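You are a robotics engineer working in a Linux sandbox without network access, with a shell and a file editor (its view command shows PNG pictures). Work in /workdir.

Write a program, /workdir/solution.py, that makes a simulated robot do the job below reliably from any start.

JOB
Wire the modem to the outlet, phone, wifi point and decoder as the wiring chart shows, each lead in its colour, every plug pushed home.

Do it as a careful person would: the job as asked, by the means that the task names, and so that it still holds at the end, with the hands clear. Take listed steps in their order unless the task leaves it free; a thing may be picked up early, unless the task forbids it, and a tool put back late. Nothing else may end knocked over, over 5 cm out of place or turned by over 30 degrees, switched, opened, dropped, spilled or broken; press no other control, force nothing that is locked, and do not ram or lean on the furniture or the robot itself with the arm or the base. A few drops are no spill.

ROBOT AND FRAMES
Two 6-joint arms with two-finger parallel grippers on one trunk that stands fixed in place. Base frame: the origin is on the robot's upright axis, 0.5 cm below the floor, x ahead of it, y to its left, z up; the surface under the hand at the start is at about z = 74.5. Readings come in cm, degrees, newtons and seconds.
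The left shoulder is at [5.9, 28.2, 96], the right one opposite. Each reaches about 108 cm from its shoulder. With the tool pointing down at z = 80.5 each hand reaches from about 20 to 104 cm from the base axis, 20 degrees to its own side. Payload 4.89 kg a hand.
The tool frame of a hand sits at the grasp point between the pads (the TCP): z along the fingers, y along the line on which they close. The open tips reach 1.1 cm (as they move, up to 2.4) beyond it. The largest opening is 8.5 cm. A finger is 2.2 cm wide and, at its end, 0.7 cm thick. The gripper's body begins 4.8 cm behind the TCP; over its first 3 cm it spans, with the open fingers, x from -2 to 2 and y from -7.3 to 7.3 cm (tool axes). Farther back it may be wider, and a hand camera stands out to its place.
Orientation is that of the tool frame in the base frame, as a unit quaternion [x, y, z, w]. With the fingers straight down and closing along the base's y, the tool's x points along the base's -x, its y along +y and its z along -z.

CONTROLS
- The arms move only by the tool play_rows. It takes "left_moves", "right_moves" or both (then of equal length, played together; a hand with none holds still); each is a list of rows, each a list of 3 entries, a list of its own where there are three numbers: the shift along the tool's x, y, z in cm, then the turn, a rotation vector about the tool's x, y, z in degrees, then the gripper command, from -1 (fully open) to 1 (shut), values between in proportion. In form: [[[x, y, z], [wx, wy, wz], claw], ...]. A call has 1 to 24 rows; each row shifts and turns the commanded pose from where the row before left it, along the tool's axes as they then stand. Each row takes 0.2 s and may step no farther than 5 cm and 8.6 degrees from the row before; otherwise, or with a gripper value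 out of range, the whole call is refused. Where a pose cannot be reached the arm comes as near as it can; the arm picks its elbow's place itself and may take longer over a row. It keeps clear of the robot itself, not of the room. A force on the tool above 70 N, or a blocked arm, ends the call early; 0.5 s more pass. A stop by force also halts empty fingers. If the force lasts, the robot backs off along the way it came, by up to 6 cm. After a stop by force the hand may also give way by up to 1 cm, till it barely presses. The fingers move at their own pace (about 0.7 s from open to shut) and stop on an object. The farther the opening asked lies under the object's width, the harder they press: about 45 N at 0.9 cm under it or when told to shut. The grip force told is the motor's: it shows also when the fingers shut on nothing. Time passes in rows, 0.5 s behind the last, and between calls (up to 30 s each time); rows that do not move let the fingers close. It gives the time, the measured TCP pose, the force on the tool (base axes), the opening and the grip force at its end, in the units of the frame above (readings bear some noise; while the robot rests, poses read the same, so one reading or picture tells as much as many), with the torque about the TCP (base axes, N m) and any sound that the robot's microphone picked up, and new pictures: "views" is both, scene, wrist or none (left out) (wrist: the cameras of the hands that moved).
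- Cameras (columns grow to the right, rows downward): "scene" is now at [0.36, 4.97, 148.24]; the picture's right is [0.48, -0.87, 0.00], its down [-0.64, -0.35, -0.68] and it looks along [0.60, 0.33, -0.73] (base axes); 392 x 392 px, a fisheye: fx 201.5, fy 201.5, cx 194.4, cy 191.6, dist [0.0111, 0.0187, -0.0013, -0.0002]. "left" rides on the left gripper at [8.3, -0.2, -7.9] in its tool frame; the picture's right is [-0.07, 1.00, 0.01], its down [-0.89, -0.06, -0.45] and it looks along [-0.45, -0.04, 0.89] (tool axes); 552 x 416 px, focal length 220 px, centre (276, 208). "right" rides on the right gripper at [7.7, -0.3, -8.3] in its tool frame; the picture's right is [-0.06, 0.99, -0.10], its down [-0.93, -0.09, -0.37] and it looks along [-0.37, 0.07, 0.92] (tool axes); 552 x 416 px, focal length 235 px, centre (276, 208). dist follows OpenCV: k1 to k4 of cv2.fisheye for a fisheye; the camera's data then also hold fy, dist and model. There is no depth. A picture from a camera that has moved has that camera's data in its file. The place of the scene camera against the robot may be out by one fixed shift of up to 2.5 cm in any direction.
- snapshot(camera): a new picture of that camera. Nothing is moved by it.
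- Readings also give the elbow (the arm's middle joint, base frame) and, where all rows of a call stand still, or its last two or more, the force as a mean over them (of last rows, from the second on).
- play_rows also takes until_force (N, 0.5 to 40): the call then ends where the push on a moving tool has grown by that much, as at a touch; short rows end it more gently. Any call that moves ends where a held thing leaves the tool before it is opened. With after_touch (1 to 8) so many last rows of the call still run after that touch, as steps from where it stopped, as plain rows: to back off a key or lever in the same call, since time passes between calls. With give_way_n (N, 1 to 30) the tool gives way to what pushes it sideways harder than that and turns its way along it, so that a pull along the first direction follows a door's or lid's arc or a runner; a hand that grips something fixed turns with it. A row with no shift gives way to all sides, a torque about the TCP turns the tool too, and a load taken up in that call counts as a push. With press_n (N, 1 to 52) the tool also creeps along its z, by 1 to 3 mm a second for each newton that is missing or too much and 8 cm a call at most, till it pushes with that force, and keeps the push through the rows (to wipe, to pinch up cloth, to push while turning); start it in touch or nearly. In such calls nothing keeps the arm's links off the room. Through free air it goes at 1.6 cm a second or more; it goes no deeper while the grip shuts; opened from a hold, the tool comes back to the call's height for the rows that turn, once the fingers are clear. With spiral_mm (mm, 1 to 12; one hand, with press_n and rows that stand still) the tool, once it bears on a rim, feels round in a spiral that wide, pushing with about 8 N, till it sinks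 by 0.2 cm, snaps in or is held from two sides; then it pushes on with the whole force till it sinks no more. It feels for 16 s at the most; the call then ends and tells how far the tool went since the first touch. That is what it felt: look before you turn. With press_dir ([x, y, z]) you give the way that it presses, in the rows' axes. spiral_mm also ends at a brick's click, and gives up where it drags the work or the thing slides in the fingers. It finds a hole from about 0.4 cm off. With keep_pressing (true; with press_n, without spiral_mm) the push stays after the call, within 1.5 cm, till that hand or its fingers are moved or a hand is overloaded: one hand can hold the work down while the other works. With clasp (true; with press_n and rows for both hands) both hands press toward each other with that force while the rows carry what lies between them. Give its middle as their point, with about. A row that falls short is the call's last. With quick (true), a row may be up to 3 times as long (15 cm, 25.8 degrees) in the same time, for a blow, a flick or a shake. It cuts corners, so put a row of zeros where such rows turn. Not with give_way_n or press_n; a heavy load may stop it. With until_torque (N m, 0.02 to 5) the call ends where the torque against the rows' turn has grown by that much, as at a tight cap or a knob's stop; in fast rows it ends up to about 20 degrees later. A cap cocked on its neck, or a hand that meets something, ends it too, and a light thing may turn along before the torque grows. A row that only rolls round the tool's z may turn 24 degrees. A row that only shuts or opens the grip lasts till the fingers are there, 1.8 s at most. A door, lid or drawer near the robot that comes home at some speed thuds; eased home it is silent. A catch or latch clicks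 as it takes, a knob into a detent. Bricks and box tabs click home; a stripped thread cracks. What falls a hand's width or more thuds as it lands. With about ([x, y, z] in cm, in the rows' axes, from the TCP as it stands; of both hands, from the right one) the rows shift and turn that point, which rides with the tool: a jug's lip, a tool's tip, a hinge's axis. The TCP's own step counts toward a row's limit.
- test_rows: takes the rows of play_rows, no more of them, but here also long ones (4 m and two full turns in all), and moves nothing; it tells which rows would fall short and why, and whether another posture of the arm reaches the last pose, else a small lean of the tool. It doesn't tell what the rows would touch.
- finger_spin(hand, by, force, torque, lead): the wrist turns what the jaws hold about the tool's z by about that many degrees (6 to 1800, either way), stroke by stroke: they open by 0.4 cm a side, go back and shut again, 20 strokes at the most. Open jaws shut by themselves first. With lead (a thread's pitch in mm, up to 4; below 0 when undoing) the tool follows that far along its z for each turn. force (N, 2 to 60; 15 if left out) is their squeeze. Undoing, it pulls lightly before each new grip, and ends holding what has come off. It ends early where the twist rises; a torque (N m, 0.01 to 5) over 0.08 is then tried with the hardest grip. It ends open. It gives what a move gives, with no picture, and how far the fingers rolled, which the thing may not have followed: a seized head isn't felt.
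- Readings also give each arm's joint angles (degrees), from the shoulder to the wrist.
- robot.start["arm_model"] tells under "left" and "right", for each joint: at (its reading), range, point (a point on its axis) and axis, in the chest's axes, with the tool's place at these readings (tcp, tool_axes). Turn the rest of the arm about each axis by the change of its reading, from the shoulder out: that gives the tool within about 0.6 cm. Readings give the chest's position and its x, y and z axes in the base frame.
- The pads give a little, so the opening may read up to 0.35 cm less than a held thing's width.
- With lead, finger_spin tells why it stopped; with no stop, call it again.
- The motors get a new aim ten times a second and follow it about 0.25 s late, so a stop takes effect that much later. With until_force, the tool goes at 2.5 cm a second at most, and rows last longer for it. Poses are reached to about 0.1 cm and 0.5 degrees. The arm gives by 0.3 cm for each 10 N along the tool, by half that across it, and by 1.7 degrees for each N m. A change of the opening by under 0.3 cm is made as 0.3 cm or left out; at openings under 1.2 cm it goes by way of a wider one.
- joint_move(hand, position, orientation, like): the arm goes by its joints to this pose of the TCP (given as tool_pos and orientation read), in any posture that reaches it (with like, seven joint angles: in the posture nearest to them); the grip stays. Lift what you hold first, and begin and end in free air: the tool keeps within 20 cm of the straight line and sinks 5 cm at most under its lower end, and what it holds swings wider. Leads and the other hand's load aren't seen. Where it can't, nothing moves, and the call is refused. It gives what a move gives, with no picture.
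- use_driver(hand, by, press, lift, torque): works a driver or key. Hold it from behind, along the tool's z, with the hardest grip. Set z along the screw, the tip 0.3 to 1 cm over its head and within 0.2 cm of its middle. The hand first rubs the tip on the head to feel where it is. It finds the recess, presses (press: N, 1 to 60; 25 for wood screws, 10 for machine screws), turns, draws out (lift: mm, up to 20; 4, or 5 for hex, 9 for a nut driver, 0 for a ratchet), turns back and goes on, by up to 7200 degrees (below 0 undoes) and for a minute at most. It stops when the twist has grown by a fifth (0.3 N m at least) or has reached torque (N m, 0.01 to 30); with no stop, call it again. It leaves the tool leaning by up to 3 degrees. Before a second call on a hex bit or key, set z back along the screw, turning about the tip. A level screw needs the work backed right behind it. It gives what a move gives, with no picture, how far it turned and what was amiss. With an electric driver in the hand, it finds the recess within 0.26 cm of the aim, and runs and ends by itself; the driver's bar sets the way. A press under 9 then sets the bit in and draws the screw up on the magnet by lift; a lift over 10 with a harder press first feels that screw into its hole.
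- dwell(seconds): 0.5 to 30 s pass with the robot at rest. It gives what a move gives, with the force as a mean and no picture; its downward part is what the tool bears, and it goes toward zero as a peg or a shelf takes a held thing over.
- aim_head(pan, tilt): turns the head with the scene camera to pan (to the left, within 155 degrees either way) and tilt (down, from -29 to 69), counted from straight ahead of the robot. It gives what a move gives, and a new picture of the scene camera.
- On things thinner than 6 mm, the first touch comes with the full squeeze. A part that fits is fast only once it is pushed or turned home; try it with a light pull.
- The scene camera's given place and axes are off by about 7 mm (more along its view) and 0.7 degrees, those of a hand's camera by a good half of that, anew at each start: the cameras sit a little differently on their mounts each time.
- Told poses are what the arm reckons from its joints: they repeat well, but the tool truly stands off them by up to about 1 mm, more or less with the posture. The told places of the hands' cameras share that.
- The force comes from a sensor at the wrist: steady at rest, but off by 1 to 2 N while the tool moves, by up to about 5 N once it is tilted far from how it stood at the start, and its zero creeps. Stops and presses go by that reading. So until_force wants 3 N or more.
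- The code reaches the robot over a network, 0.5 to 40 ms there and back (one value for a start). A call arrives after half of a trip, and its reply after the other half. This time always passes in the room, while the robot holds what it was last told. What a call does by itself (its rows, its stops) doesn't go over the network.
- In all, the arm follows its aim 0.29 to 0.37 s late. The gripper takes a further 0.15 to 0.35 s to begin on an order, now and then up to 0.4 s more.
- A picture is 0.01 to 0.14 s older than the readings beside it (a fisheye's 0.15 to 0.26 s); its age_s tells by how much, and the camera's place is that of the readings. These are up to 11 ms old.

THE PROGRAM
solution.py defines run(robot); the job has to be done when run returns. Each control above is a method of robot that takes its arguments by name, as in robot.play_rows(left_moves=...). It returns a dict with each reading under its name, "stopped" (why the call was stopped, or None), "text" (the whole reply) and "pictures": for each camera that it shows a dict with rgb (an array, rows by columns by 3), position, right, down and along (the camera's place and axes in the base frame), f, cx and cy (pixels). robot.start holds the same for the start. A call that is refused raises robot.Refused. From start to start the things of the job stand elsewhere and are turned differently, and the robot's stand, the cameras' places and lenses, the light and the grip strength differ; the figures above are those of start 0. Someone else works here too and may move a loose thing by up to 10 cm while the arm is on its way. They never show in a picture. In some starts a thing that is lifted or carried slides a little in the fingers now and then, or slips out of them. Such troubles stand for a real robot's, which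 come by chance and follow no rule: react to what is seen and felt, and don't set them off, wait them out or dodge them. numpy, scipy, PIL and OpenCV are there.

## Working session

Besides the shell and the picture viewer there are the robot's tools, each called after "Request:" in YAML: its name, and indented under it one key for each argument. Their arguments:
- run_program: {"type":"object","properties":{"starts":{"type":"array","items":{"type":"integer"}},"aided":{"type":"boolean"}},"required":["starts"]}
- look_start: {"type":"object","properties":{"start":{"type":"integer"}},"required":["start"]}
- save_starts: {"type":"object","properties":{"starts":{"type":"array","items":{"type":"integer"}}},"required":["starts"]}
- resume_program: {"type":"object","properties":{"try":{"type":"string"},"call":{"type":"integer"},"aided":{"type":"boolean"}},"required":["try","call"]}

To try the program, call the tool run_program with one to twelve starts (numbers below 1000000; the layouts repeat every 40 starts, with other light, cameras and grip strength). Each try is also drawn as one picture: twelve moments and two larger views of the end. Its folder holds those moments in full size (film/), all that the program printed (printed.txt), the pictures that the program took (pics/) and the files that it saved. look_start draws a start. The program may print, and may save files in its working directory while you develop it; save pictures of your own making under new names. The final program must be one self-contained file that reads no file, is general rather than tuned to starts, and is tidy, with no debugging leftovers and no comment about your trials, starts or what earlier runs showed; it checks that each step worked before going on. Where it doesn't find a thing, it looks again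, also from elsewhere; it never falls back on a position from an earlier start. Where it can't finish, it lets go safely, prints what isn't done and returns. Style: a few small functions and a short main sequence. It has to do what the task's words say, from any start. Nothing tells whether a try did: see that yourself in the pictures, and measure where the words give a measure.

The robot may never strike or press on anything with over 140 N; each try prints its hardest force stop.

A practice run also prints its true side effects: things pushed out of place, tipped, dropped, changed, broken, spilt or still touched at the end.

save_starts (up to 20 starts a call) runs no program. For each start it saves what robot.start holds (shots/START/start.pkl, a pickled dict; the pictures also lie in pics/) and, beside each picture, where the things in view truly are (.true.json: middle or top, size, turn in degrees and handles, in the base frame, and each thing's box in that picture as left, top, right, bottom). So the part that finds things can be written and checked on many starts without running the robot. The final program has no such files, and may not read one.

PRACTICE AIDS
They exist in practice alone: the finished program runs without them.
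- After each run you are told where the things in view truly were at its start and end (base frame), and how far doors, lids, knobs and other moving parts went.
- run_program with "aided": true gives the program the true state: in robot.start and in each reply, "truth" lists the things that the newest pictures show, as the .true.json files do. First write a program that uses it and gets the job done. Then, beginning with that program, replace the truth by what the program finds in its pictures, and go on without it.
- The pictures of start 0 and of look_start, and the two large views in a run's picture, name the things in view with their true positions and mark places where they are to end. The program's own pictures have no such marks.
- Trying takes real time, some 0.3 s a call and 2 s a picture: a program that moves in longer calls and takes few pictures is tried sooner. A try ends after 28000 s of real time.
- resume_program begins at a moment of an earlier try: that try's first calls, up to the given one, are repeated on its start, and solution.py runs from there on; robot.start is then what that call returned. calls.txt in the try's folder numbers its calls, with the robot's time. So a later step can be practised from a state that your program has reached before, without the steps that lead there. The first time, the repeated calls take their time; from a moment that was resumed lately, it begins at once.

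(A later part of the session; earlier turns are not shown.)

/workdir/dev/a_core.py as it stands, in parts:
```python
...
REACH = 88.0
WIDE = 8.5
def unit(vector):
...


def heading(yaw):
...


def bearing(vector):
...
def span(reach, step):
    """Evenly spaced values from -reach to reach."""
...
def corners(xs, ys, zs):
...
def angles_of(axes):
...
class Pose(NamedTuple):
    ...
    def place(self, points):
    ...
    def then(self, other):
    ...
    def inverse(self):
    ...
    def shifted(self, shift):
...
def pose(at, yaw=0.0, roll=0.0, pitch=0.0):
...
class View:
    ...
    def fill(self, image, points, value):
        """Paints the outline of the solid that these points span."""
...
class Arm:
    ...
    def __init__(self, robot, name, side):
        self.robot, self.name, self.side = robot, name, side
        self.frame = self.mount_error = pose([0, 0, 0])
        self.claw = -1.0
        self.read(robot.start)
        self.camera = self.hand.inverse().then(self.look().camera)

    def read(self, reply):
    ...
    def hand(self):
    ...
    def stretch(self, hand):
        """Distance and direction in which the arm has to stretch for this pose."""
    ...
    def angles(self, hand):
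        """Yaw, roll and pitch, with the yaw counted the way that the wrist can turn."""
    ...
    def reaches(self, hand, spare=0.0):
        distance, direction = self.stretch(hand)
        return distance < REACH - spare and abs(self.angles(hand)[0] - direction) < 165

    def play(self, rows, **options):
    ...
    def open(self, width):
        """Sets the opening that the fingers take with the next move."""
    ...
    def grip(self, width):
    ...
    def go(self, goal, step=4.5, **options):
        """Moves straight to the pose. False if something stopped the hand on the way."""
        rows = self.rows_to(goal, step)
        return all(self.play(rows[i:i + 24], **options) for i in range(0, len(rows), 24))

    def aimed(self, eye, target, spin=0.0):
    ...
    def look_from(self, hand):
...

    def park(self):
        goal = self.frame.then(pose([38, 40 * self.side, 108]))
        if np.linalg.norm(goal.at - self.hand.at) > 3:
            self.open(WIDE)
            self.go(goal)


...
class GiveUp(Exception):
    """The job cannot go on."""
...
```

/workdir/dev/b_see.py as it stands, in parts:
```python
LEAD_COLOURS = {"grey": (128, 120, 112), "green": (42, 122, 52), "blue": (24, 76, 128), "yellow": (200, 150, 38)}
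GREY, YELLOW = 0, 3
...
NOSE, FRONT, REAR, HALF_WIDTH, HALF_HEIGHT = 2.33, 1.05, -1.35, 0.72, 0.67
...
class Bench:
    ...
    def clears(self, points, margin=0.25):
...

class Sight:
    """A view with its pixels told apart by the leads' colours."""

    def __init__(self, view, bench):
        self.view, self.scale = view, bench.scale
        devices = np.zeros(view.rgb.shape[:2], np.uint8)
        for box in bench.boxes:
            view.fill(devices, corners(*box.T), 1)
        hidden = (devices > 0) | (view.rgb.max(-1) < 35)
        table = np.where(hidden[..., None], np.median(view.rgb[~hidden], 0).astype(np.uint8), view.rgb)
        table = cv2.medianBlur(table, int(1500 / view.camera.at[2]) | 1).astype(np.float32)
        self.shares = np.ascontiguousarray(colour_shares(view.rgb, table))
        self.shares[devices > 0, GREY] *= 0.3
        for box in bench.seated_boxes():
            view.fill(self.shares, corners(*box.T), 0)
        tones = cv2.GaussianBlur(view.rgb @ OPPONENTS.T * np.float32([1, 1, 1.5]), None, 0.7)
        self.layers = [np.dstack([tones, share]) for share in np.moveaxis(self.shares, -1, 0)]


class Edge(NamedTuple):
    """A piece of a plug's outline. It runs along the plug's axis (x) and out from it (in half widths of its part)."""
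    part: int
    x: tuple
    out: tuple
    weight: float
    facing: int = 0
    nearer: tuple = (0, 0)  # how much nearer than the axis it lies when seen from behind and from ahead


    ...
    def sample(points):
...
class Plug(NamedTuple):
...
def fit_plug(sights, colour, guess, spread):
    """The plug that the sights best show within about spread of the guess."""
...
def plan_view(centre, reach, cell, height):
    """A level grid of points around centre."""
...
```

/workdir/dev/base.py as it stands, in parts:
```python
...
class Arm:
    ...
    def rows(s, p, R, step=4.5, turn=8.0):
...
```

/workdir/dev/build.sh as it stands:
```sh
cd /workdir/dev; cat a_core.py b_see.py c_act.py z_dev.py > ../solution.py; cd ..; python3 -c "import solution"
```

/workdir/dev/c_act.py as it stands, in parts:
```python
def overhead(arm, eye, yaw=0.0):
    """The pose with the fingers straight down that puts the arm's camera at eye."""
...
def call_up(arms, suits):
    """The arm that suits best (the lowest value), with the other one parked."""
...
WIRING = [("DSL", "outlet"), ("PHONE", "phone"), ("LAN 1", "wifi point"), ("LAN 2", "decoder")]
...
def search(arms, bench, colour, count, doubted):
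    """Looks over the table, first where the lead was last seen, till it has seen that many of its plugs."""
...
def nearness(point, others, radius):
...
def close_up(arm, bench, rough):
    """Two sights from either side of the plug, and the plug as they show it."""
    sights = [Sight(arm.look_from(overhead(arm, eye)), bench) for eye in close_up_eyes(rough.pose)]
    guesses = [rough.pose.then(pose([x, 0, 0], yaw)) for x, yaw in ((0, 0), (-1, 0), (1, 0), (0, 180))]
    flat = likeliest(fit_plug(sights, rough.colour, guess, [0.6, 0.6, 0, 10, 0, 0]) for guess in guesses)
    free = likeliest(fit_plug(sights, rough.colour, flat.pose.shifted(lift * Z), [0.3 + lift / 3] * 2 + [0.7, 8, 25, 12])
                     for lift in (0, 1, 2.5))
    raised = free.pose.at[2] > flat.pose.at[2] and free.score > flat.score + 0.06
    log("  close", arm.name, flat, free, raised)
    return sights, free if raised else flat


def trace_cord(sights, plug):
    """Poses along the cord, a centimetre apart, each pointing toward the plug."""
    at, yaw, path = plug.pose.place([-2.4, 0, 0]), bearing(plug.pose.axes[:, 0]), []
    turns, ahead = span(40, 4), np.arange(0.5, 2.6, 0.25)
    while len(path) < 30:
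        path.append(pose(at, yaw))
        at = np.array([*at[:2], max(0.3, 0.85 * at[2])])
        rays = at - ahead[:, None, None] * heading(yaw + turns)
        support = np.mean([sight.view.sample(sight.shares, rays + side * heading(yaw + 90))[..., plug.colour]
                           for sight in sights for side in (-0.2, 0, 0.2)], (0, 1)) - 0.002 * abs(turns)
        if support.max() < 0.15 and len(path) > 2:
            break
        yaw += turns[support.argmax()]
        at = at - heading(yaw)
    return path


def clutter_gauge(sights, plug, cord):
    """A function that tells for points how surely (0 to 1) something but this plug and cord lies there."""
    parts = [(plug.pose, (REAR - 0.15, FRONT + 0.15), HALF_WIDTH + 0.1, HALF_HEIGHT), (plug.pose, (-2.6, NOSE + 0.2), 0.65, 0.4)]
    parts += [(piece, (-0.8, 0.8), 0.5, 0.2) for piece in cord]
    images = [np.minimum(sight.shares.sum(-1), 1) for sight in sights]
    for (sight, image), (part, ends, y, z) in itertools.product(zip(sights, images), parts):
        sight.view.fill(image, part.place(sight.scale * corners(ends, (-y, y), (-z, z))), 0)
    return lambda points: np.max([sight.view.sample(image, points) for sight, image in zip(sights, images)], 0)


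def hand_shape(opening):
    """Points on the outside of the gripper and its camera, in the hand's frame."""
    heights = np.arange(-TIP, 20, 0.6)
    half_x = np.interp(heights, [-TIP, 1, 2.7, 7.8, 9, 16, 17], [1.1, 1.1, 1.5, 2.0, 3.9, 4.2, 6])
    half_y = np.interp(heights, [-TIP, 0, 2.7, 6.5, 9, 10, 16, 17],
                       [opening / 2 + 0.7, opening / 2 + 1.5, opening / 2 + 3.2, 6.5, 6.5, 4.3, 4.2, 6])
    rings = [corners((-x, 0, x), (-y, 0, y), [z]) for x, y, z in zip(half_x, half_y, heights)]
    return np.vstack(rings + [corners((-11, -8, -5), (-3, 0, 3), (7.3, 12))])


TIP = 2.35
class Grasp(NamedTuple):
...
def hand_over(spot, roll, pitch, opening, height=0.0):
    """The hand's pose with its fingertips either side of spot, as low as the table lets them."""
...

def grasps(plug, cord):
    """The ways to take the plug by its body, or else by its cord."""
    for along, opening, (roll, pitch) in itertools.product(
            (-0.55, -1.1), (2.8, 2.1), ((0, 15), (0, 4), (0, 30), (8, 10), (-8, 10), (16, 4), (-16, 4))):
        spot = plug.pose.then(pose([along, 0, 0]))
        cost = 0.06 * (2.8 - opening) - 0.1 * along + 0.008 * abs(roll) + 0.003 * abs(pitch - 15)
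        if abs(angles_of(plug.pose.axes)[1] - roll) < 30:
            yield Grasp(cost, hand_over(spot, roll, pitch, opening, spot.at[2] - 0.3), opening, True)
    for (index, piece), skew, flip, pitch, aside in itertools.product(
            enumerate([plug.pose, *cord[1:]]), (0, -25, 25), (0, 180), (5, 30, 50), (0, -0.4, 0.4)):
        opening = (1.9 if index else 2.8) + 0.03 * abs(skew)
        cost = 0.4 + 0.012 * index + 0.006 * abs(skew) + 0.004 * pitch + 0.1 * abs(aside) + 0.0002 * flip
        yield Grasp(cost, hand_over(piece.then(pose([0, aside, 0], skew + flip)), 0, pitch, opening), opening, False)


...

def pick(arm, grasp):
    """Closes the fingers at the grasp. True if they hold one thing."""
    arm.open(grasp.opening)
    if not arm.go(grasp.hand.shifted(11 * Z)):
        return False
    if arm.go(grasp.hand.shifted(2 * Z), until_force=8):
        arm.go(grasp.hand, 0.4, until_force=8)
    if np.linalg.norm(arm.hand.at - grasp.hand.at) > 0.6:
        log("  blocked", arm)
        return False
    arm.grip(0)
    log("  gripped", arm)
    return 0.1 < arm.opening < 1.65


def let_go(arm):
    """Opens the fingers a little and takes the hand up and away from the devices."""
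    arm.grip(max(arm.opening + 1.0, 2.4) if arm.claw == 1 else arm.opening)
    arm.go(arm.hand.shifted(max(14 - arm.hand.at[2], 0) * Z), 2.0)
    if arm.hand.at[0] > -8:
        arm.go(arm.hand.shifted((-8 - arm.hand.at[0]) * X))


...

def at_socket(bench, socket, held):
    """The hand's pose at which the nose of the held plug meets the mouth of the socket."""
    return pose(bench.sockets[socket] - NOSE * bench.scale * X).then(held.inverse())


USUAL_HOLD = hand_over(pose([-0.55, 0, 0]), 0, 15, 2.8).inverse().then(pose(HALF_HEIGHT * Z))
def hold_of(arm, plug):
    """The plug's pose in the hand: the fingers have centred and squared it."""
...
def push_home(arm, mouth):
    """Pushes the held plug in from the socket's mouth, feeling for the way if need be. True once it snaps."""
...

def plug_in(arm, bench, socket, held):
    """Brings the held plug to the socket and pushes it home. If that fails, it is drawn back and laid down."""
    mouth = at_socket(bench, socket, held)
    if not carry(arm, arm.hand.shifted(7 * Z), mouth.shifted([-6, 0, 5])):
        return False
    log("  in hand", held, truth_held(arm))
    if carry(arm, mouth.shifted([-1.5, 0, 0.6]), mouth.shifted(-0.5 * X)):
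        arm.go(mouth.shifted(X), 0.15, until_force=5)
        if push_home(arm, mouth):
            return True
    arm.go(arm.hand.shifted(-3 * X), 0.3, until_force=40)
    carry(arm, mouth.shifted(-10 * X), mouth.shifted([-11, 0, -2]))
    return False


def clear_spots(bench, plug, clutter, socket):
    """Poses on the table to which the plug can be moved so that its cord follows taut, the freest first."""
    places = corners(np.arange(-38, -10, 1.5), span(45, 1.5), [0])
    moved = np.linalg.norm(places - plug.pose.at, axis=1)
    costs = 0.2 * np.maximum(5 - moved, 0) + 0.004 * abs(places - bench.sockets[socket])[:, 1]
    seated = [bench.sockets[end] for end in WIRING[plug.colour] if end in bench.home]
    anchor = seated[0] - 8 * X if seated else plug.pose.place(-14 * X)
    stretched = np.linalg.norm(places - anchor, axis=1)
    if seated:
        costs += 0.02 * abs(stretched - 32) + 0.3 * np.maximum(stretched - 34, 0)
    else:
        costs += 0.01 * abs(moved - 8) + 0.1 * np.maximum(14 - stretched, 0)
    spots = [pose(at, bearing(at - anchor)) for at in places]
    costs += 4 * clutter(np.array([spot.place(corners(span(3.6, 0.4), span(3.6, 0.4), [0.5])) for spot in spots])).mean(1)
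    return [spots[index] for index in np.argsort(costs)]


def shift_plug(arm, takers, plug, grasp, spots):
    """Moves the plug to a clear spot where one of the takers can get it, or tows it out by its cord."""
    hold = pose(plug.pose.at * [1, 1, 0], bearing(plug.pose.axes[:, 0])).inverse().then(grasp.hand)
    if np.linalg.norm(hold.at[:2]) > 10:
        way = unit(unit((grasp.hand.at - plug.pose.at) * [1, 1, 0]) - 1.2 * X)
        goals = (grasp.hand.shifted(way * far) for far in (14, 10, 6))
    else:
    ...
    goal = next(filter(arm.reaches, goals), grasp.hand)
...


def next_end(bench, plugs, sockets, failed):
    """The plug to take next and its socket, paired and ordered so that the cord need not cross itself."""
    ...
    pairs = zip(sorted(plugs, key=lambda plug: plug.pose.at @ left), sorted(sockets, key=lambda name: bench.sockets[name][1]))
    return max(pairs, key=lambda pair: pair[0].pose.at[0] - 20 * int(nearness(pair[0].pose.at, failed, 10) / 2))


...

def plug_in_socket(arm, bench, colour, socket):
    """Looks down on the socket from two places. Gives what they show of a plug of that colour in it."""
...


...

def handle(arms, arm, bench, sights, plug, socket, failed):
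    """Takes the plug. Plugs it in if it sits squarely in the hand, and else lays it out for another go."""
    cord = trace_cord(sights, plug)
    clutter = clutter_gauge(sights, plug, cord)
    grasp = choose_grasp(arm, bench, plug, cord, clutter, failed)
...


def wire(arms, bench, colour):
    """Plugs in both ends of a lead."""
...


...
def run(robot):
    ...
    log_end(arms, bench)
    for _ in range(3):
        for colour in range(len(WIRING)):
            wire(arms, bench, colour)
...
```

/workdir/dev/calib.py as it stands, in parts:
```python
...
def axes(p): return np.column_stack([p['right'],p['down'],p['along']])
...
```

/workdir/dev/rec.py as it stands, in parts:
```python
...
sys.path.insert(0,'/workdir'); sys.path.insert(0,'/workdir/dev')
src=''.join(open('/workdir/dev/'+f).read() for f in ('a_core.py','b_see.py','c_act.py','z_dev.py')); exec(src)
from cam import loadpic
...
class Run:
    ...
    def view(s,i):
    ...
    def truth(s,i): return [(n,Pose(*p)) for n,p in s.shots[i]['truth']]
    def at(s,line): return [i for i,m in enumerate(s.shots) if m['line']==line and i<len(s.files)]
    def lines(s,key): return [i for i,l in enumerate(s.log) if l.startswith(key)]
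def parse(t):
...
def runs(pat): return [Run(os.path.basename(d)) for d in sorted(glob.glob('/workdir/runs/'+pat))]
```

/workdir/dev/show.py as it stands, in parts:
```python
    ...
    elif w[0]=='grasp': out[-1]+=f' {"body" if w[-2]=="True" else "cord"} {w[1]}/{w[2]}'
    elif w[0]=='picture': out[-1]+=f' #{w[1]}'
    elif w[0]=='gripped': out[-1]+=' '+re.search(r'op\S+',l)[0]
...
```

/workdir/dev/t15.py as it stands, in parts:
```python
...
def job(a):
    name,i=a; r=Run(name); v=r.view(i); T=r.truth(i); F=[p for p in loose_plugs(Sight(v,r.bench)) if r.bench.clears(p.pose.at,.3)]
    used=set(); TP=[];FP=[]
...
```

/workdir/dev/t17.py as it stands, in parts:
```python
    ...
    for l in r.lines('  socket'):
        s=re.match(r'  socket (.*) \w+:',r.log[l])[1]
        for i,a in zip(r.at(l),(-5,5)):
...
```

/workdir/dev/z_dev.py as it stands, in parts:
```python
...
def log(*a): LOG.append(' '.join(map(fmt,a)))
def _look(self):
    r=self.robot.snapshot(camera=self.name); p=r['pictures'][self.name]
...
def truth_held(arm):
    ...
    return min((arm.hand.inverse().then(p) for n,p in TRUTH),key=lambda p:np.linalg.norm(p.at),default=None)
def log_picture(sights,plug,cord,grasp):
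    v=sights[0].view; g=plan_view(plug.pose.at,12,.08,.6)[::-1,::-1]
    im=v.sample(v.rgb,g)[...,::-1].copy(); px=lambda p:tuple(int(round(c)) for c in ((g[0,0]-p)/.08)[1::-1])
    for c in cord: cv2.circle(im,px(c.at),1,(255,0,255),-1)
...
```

```bash
cd /workdir/dev && cat > t18.py <<'E'
from rec import *
ims=[]
for r in runs('011_*'):
    for key in ('outlet','DSL'):
        l=r.lines('  socket '+key)[-1]; i=r.at(l)[0]; v=r.view(i); r.bench.home=r.shots[i]['home']; S=Sight(v,r.bench)
        g=plan_view(r.bench.sockets[key]-3*X,4.5,.05,3.44)[::-1,::-1]
        ims.append(np.vstack([v.sample(v.rgb,g)[...,::-1],np.dstack([(v.sample(S.shares,g)[...,0]*255).astype(np.uint8)]*3)]))
top=np.hstack(ims); ims=[]
for r in runs('01[01]_*'):
    c=[r.at(l)[-1] for l in r.lines('  survey')]; i=min(c,key=lambda i:r.shots[i]['hand'][0][0]+.1*abs(r.shots[i]['hand'][0][1])); v=r.view(i)
    g=plan_view([-40,0],45,.25,0)[::-1,::-1][80:280]; im=v.sample(v.rgb,g)[...,::-1].copy(); im[100,::4]=255; im[140,::8]=255
    if v.camera.at[0]<-35: ims.append(im)
print(len(ims)); b=np.hstack((ims*4)[:4]); cv2.imwrite('/workdir/v/s.png',np.vstack([top[:,:b.shape[1]],b[:,:top.shape[1]]]))
G=[]
for r in runs('011_*'):
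    z0={}
    for l in r.lines('  close'):
        a,b=[parse(t) for t in re.findall(r'\w+:[\d.-]+@\S+',r.log[l])]; T=[q for n,q in r.truth(r.at(l)[-1]) if n==NAMES[a.colour] and np.linalg.norm(q.at-b.pose.at)<2]
        if T and b.score-a.score>.04: G.append((round(b.score-a.score,2),round(float(b.pose.at[2]),1),round(float(T[0].at[2]),1),int(angles_of(T[0].axes)[2])))
print(sorted(G))
E
python3 t18.py
```

```text
3
[(0.04, 0.7, 0.8, 0), (0.04, 0.7, 0.8, 0), (0.04, 0.8, 0.7, -3), (0.04, 0.9, 0.7, -4), (0.04, 0.9, 0.7, -2), (0.04, 0.9, 0.7, -2), (0.04, 1.0, 0.8, 0), (0.05, 0.9, 0.9, 0), (0.05, 1.0, 0.9, 0), (0.06, 0.9, 0.7, 0), (0.06, 1.0, 0.6, -1), (0.06, 1.1, 0.8, -4), (0.07, 1.0, 1.1, -4), (0.07, 1.1, 0.9, 0), (0.07, 1.1, 1.0, -2), (0.08, 0.8, 0.8, -11), (0.08, 0.9, 0.8, -6), (0.08, 1.1, 0.9, 0), (0.1, 1.1, 1.0, 9), (0.11, 1.2, 1.2, 8), (0.12, 1.1, 0.8, -1), (0.14, 1.1, 0.9, -8), (0.14, 1.2, 1.0, 0), (0.16, 1.2, 1.0, 0), (0.17, 0.9, 0.8, -11), (0.26, 1.1, 1.0, -11), (0.26, 1.5, 1.4, 14), (0.27, 1.2, 1.1, -3), (0.36, 1.8, 1.8, -28), (0.37, 0.9, 0.6, 0), (0.55, 4.0, 3.8, -8)]
```

View /workdir/v/s.png

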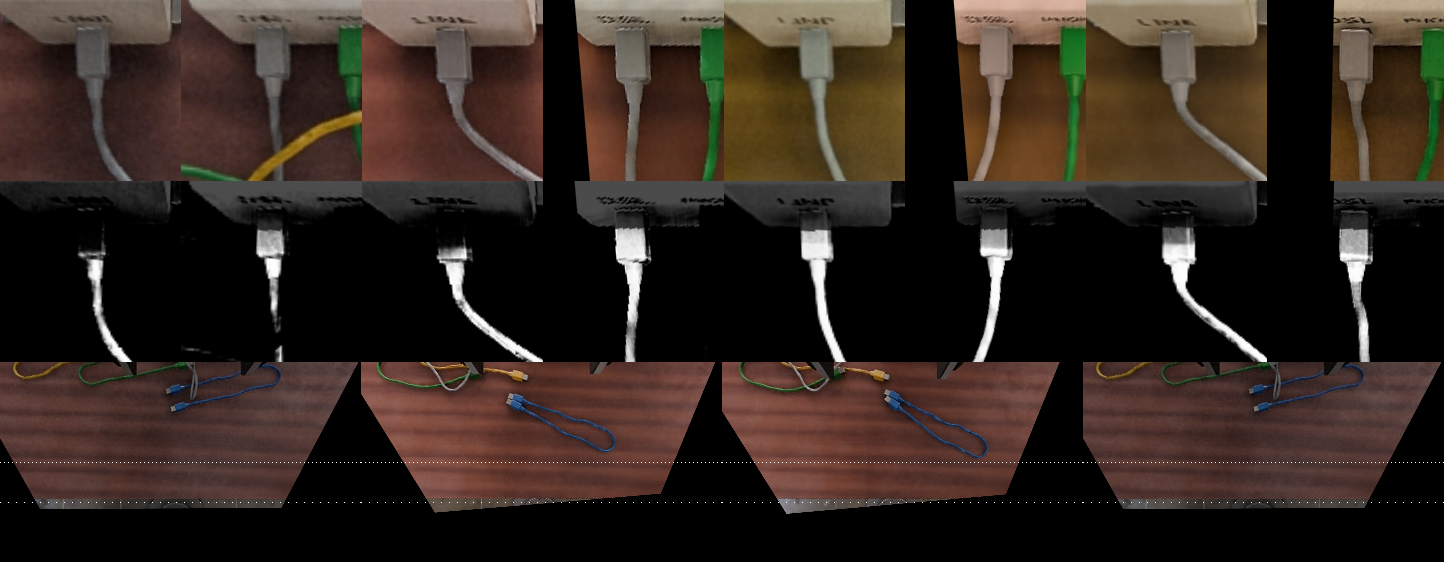

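```bash
cd /workdir/dev && cat > ed.py <<'E'
class Ed:
    def __init__(s,f): s.f='/workdir/dev/'+f; s.s=open(s.f).read()
    def sub(s,a,b):
        assert s.s.count(a)==1,(s.s.count(a),a)
        s.s=s.s.replace(a,b)
    def between(s,a,b,new):
        i=s.s.index(a); j=s.s.index(b,i) if b else len(s.s); s.s=s.s[:i]+new+s.s[j:]
    def __enter__(s): return s
    def __exit__(s,t,*a):
        if t is None: open(s.f,'w').write(s.s)
E
python3 - <<'E'
from ed import Ed
with Ed('b_see.py') as e:
    e.between('        hidden = (devices','        self.shares = np.asc','''        free = np.float32((devices == 0) & (view.rgb.max(-1) > 35))[..., None]
        around = cv2.blur(np.dstack([free * view.rgb, free + 1e-3]), (51, 51))
        table = np.where(free, view.rgb, around[..., :3] / around[..., 3:]).astype(np.uint8)
        table = cv2.medianBlur(table, int(1500 / view.camera.at[2]) | 1).astype(np.float32)
''')
with Ed('t15.py') as e:
    e.sub("v=r.view(i); T=","v=r.view(i); r.bench.home=r.shots[i].get('home',set()); T=")
E
cat > /tmp/old.py <<'E'
_s=open('/workdir/dev/b_see_old.txt').read(); exec(_s[_s.index('class Sight'):_s.index('class Edge')])
E
OMP_NUM_THREADS=1 python3 t15.py '011_*' 1; OMP_NUM_THREADS=1 python3 t15.py '011_*' 1 /tmp/old.py
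```

```text
grey 20 [0.74 0.78 0.83 0.97 1.09] false [111, 30, 9, 0] 109
green 70 [0.   0.24 0.61 0.78 0.99] false [43, 7, 3, 0] 109
blue 80 [0.   0.   0.71 1.01 1.11] false [8, 5, 3, 0] 109
yellow 163 [0.   0.   0.68 0.89 1.08] false [59, 33, 22, 6] 109
grey 20 [0.25 0.63 0.81 0.94 1.09] false [113, 30, 10, 0] 109
green 70 [0.   0.54 0.63 0.79 0.99] false [38, 7, 4, 0] 109
blue 80 [0.   0.   0.68 0.99 1.11] false [7, 5, 3, 0] 109
yellow 163 [0.   0.   0.69 0.91 1.08] false [63, 36, 22, 7] 109
```

```bash
cd /workdir/dev && python3 - <<'E'
from ed import Ed
with Ed('a_core.py') as e:
    e.sub('''        self.claw = -1.0
''','''        self.claw, self.snagged = -1.0, False
''')
    e.sub('''        return all(self.play(rows[i:i + 24], **options) for i in range(0, len(rows), 24))
''','''        moved = all(self.play(rows[i:i + 24], **options) for i in range(0, len(rows), 24))
        log_move(self, goal, moved, options)
        return moved and np.linalg.norm(self.hand.at - goal.at) < 1
''')
    e.sub('''        return distance < REACH - spare and abs(self.angles(hand)[0] - direction) < 165
''','''        apart = np.linalg.norm((hand.at - self.parking(-self.side).at)[:2])
        return distance < REACH - spare and abs(self.angles(hand)[0] - direction) < 165 and apart > 26
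''')
    e.sub('''    def park(self):
        goal = self.frame.then(pose([38, 40 * self.side, 108]))
''','''    def parking(self, side):
        return self.frame.then(pose([38, 40 * side, 108]))

    def park(self):
        goal = self.parking(self.side)
''')
with Ed('z_dev.py') as e:
    e.sub('def _look','''def log_move(arm,goal,moved,options):
    if (not moved and not options) or (moved and np.linalg.norm(arm.hand.at-goal.at)>.6): log('  SHORT',goal,arm)
def _look''')
with Ed('c_act.py') as e:
    e.between('''    raised = free''','def trace_cord','''    raised = free.pose.at[2] > flat.pose.at[2] + 0.2 and free.score > flat.score + 0.1
    log("  close", arm.name, flat, free, raised)
    return sights, free._replace(pose=free.pose.shifted(-0.2 * Z)) if raised else flat


''')
    e.between('def clutter_gauge','def hand_shape','''def clutter_gauge(sights, plug, cord):
    """A function that tells for points how surely (0 to 1) something but this plug and cord lies or hangs there."""
    parts = [(plug.pose, (REAR - 0.15, FRONT + 0.15), HALF_WIDTH + 0.1, HALF_HEIGHT),
             (plug.pose, (-2.6, NOSE + 0.2), 0.65, 0.4), *((piece, (-0.8, 0.8), 0.45, 0.2) for piece in cord)]
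    images = []
    for sight in sights:
        own = np.zeros_like(sight.shares)
        for part, ends, y, z in parts:
            sight.view.fill(own, part.place(sight.scale * corners(ends, (-y, y), (-z, z))),
                            [float(colour in (plug.colour, GREY)) for colour in range(len(LEAD_COLOURS))])
        images.append(np.minimum(np.sum(sight.shares * (1 - own), -1), 1))

    def gauge(points):
        lying, hanging = ([sight.view.sample(image, points * [1, 1, 0] + height * Z) for sight, image in zip(sights, images)]
                          for height in (0.5, 2.5))
        return np.maximum(np.max(lying, 0), np.min(hanging, 0))
    return gauge


''')
    e.between('def grasps','def pick','''def body_grasps(plug, extra):
    """The ways to take the plug so that it can be plugged in."""
    for along, opening, (roll, pitch) in itertools.product(
            (-0.55, -1.1), (2.8, 2.1), ((0, 15), (0, 4), (0, 30), (8, 10), (-8, 10), (16, 4), (-16, 4))):
        spot = plug.pose.then(pose(along * X))
        cost = extra + 0.06 * (2.8 - opening) - 0.2 * along + 0.01 * abs(roll) + 0.003 * abs(pitch - 15)
        if abs(angles_of(plug.pose.axes)[1] - roll) < 30:
            yield Grasp(cost, hand_over(spot, roll, pitch, opening, spot.at[2] - 0.3), opening, True)


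def moving_grasps(piece, width, extra):
    """The ways to take a piece of the lead just to move it."""
    for skew, flip, pitch, aside in itertools.product((0, -25, 25), (0, 180), (5, 30, 50), (0, -0.4, 0.4)):
        opening = width + 1.4 + 0.03 * abs(skew)
        cost = extra + 0.006 * abs(skew) + 0.004 * pitch + 0.1 * abs(aside) + 0.0002 * flip
        spot = piece.then(pose(aside * Y, skew + flip))
        yield Grasp(cost, hand_over(spot, 0, pitch, opening, spot.at[2] - 0.8), opening, False)


def plug_grasps(plug, cord, clutter, tries):
    """All ways to take the plug. A plug under a cord is not lifted, and the more tries, the less a detour pays."""
    covered = 8 * max(clutter(plug.pose.place(corners(span(2.2, 0.2) + 0.3, span(1, 0.2), [0]))[None]).mean() - 0.04, 0)
    detour = 0.55 + 0.1 * tries
    log("  covered", covered)
    yield from body_grasps(plug, covered)
    for along in (0, 0.9):
        yield from moving_grasps(plug.pose.then(pose(along * X)), 2 * HALF_WIDTH, detour + covered - 0.1)
    for index, piece in enumerate(cord[1:]):
        yield from moving_grasps(piece, CORD_WIDTH, detour + 0.012 * index)


CORD_WIDTH = 0.5


def choose_grasp(arm, bench, options, clutter, failed):
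    """The cheapest grasp that the arm can make without meeting a device, or None."""
    prints = np.array([grasp.hand.place(corners(span(1.2, 0.4), span(1, 0.15) * (grasp.opening / 2 + 0.7), [-TIP]))
                       for grasp in options])
    costs = 5 * clutter(prints).mean(1) + [grasp.cost + 0.5 * nearness(under.mean(0), failed, 1.4)
                                           for grasp, under in zip(options, prints)]
    for index in np.argsort(costs):
        grasp = options[index]
        if arm.reaches(grasp.hand) and bench.clears(grasp.hand.place(hand_shape(grasp.opening))):
            log("  grasp", grasp.cost, costs[index], grasp.hand, grasp.opening, grasp.pluggable, 0)
            return grasp
    return None


''')
    e.between('def let_go','def at_socket','''def lifted(hand, height):
    """The way up to that height and then away from the devices."""
    above = hand.shifted(max(height - hand.at[2], 1.5) * Z)
    return [above] + [above.shifted((-8 - hand.at[0]) * X)] * int(hand.at[0] > -7)


def shake_off(arm):
    """Takes the hand gently farther from the sockets than a cord reaches, working the fingers if one hangs on."""
    start = arm.hand
    for _ in range(6):
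        arm.open(WIDE)
        if arm.go(arm.parking(arm.side), until_force=7):
            arm.snagged = False
            return
        log("  hooked", arm)
        arm.go(start, until_force=7)
        arm.grip(0)
    raise GiveUp(f"a cord is caught on the {arm.name} hand")


def let_go(arm):
    """Opens the fingers a little and takes the hand up and away from the devices."""
    if arm.claw == 1:
        arm.grip(max(arm.opening + 1.0, 2.4))
    for goal in lifted(arm.hand, 14):
        arm.snagged |= not arm.go(goal, until_force=7)
    if arm.snagged:
        shake_off(arm)


def carry(arm, *goals):
    """Moves what is held through the poses. False if it snags or slips out."""
    for goal in goals:
        if not arm.go(goal, until_force=7) or arm.opening < 0.1:
            log("  carry stopped", arm)
            arm.snagged |= arm.opening > 0.1
            return False
    return True


def lay_down(arm, goal):
    """Carries what is held over to the goal and lowers it there."""
    if carry(arm, *lifted(arm.hand, goal.at[2] + 4.5), goal.shifted(4.5 * Z)):
        arm.go(goal.shifted(0.5 * Z), until_force=5)
        return True
    return False


''')
    e.between('def plug_in(','def clear_spots','''def plug_in(arm, mouth):
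    """Brings the held plug to the socket's mouth and pushes it home. If that fails, it is drawn back."""
    if not carry(arm, *lifted(arm.hand, mouth.at[2] + 1.8), mouth.shifted([-6, 0, 1.8])):
        return False
    log("  in hand", HELD[0], truth_held(arm))
    if carry(arm, mouth.shifted([-1.5, 0, 0.3]), mouth.shifted(-0.5 * X)):
        arm.go(mouth.shifted(X), 0.15, until_force=5)
        if push_home(arm, mouth):
            return True
    arm.go(arm.hand.shifted(-3 * X), 0.3, until_force=40)
    return False


''')
    e.between('def shift_plug','def next_end','''def better_place(arm, takers, plug, grasp, spots):
    """Where the hand is to take the plug so that one of the takers can get it, or to tow it out by its cord."""
    hold = pose(plug.pose.at * [1, 1, 0], bearing(plug.pose.axes[:, 0])).inverse().then(grasp.hand)
    if np.linalg.norm(hold.at[:2]) > 10:
        way = unit(unit((grasp.hand.at - plug.pose.at) * [1, 1, 0]) - 1.2 * X)
        goals = (grasp.hand.shifted(way * far) for far in (14, 10, 6))
    else:
        goals = (spot.then(hold) for spot in spots if abs(bearing(spot.axes[:, 0])) < 135
                 and any(taker.reaches(spot.then(USUAL_HOLD.inverse()), 7) for taker in takers))
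    goal = next(filter(arm.reaches, goals), grasp.hand)
    log("  shift to", goal)
    return goal


''')
    e.sub('''    return max(pairs, key=lambda pair: pair[0].pose.at[0] - 20 * int(nearness(pair[0].pose.at, failed, 10) / 2))''',
'''    return max(pairs, key=lambda pair: pair[0].pose.at[0] + 60 * min(pair[0].score, 0.9)
               - 20 * int(nearness(pair[0].pose.at, failed, 10) / 2))''')
    e.between('def plug_in_socket','def wire','''def shows_plug(arm, bench, colour, socket):
    """Whether two sights from above both show a plug of that colour standing out of the socket."""
    mouth = bench.sockets[socket]
    yaw = min((-90, 90), key=lambda yaw: arm.stretch(overhead(arm, mouth, yaw))[0])
    sights = [Sight(arm.look_from(overhead(arm, mouth + [-6, 0, 21] + aside * heading(yaw), yaw)), bench)
              for aside in (-8, 2)]
    boots = mouth - heading(span(6, 2))[:, None] * np.arange(2.6, 4, 0.2)[:, None]
    share = np.min([sight.view.sample(sight.shares, boots)[..., colour] for sight in sights], 0).mean(1).max()
    log("  socket", socket, Plug(share, pose(mouth - 1.1 * X), colour))
    return share > 0.3


def secure(arms, bench, colour, socket):
    """Looks whether the socket holds its plug. One that was not heard to snap is pushed home."""
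    snapped = socket in bench.home
    bench.home.discard(socket)
    mouth = at_socket(bench, socket, USUAL_HOLD)
    arm = call_up(arms, lambda arm: (not arm.reaches(mouth, 6), not arm.reaches(mouth), np.linalg.norm(arm.hand.at - mouth.at)))
    present = shows_plug(arm, bench, colour, socket)
    if present and not snapped:
        if pick(arm, Grasp(0, mouth.shifted(0.6 * X), 2.4, True)):
            push_home(arm, mouth)
        let_go(arm)
        present = shows_plug(arm, bench, colour, socket)
    if present:
        bench.home.add(socket)


def handle(arms, arm, bench, sights, plug, socket, failed):
    """Takes the plug. Plugs it in if it sits squarely in the hand, and else lays it out for another go."""
    cord = trace_cord(sights, plug)
    clutter = clutter_gauge(sights, plug, cord)
    grasp = choose_grasp(arm, bench, list(plug_grasps(plug, cord, clutter, len(failed))), clutter, failed)
    log_picture(sights, plug, cord, grasp)
    failed.append(grasp.hand.place(-TIP * Z) if grasp else plug.pose.at)
    if not (grasp and pick(arm, grasp)):
        return let_go(arm)
    log_held(hold_of(arm, plug))
    mouth = at_socket(bench, socket, hold_of(arm, plug))
    square = grasp.pluggable and -0.055 < arm.opening / bench.scale - 2 * HALF_WIDTH < 0.1
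    if square and arm.reaches(mouth) and bench.clears(mouth.place(hand_shape(1.5)) + 1.2 * X, 0):
        if plug_in(arm, mouth):
            bench.home.add(socket)
        elif arm.opening > 0.1:
            lay_down(arm, grasp.hand)
        let_go(arm)
        if socket not in bench.home:
            secure(arms, bench, plug.colour, socket)
    else:
        takers = [other for other in arms if other.reaches(at_socket(bench, socket, USUAL_HOLD))]
        goal = better_place(arm, takers, plug, grasp, clear_spots(bench, plug, clutter, socket))
        if not lay_down(arm, goal) and arm.opening > 0.1:
            lay_down(arm, grasp.hand)
        let_go(arm)


def set_aside(arms, bench, colour):
    """Lifts a lead that lies on the wrong side by its middle and lays it where no wired cord will cover it."""
    side, failed = np.sign(bench.sockets[WIRING[colour][1]][1]), []
    for _ in range(3):
        plugs = search(arms, bench, colour, 1, failed)
        if not plugs or plugs[0].pose.place(-12 * X)[1] * side > 0 or plugs[0].pose.at[0] < -30:
            return
        x, y, _ = plugs[0].pose.place(-12 * X)
        arm = call_up(arms, lambda arm: arm.side * side)
        log("TRY aside", arm.name, 0)
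        sights = [Sight(arm.look_from(overhead(arm, [min(x, -15) - back, y, 24])), bench) for back in (0, 7)]
        plug = fit_plug(sights, colour, plugs[0].pose, [0.6, 0.6, 0, 10, 0, 0])
        cord = trace_cord(sights, plug)
        options = [grasp for index, piece in enumerate(cord)
                   for grasp in moving_grasps(piece, CORD_WIDTH + 0.4, 0.04 * abs(index - 24))]
        grasp = len(cord) > 15 and choose_grasp(arm, bench, options, clutter_gauge(sights, plug, cord), failed)
        log_picture(sights, plug, cord, grasp, 25)
        failed.append(plug.pose.at)
        if grasp and pick(arm, grasp):
            lead = pose(grasp.hand.at * [1, 1, 0], bearing(plug.pose.at - grasp.hand.at))
            goal = pose([-40, arm.parking(0.5 * arm.side).at[1], 0], 90 * side).then(lead.inverse().then(grasp.hand))
            carry(arm, arm.hand.shifted(15 * Z), arm.hand.shifted([-8, 0, 33]), goal.shifted([0, 22 * side, 31]),
                  goal.shifted([0, 21 * side, 24]), goal.shifted(0.8 * Z))
        let_go(arm)


''')
    e.sub('''            handle(arms, arm, bench, sights, plug, socket, failed)
''','''            handle(arms, arm, bench, sights, plug, socket, failed)
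            if socket in bench.home:
                failed.clear()
''')
    e.sub('''    for _ in range(3):
        for colour in range(len(WIRING)):''','''    for colour in range(1, len(WIRING)):
        set_aside(arms, bench, colour)
    for _ in range(3):
        for colour in range(len(WIRING)):''')
with Ed('z_dev.py') as e:
    e.sub('def log_picture(sights,plug,cord,grasp):','HELD=[None]\ndef log_held(h): HELD[0]=h\ndef log_picture(sights,plug,cord,grasp,R=12):')
    e.sub('plan_view(plug.pose.at,12,.08,.6)','plan_view(plug.pose.place((12-R)*X),R,R/150,.6)')
    e.sub('((g[0,0]-p)/.08)','((g[0,0]-p)/R*150)')
with Ed('show.py') as e:
    e.sub("    elif w[0]=='picture'","    elif w[0]=='covered': out[-1]+=f' cov{w[1]}'*(float(w[1])>.05)\n    elif w[0]=='picture'")
E
cat > t19.py <<'E'
from rec import *
P=[];N=[]
for r in runs('011_*'):
    for l in r.lines('  socket')[:16]:
        s=re.match(r'  socket (.*) \w+:',r.log[l])[1]; I=r.at(l); c=parse(r.log[l]).colour; r.bench.home=r.shots[I[0]]['home']; mouth=r.bench.sockets[s]
        boots = mouth - heading(span(6, 2))[:, None] * np.arange(2.6, 4, 0.2)[:, None]
        sh=np.min([r.view(i).sample(Sight(r.view(i),r.bench).shares,boots) for i in I],0).mean(1).max(0)
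        ok='FALSE' not in r.log[l]
        if ok: P.append((round(float(sh[c]),2),s))
        N+=[round(float(x),2) for k,x in enumerate(sh) if k!=c or not ok]
print(sorted(P)[:8],sorted(N)[-8:])
E
python3 t19.py; sh build.sh; cd ..; python3 -c "import solution"
```

```text
[(0.67, 'PHONE'), (0.71, 'LAN 1'), (0.77, 'LAN 2'), (0.77, 'outlet'), (0.82, 'phone'), (0.88, 'DSL'), (0.89, 'DSL'), (0.89, 'phone')] [0.01, 0.01, 0.02, 0.03, 0.04, 0.04, 0.06, 0.08]
```

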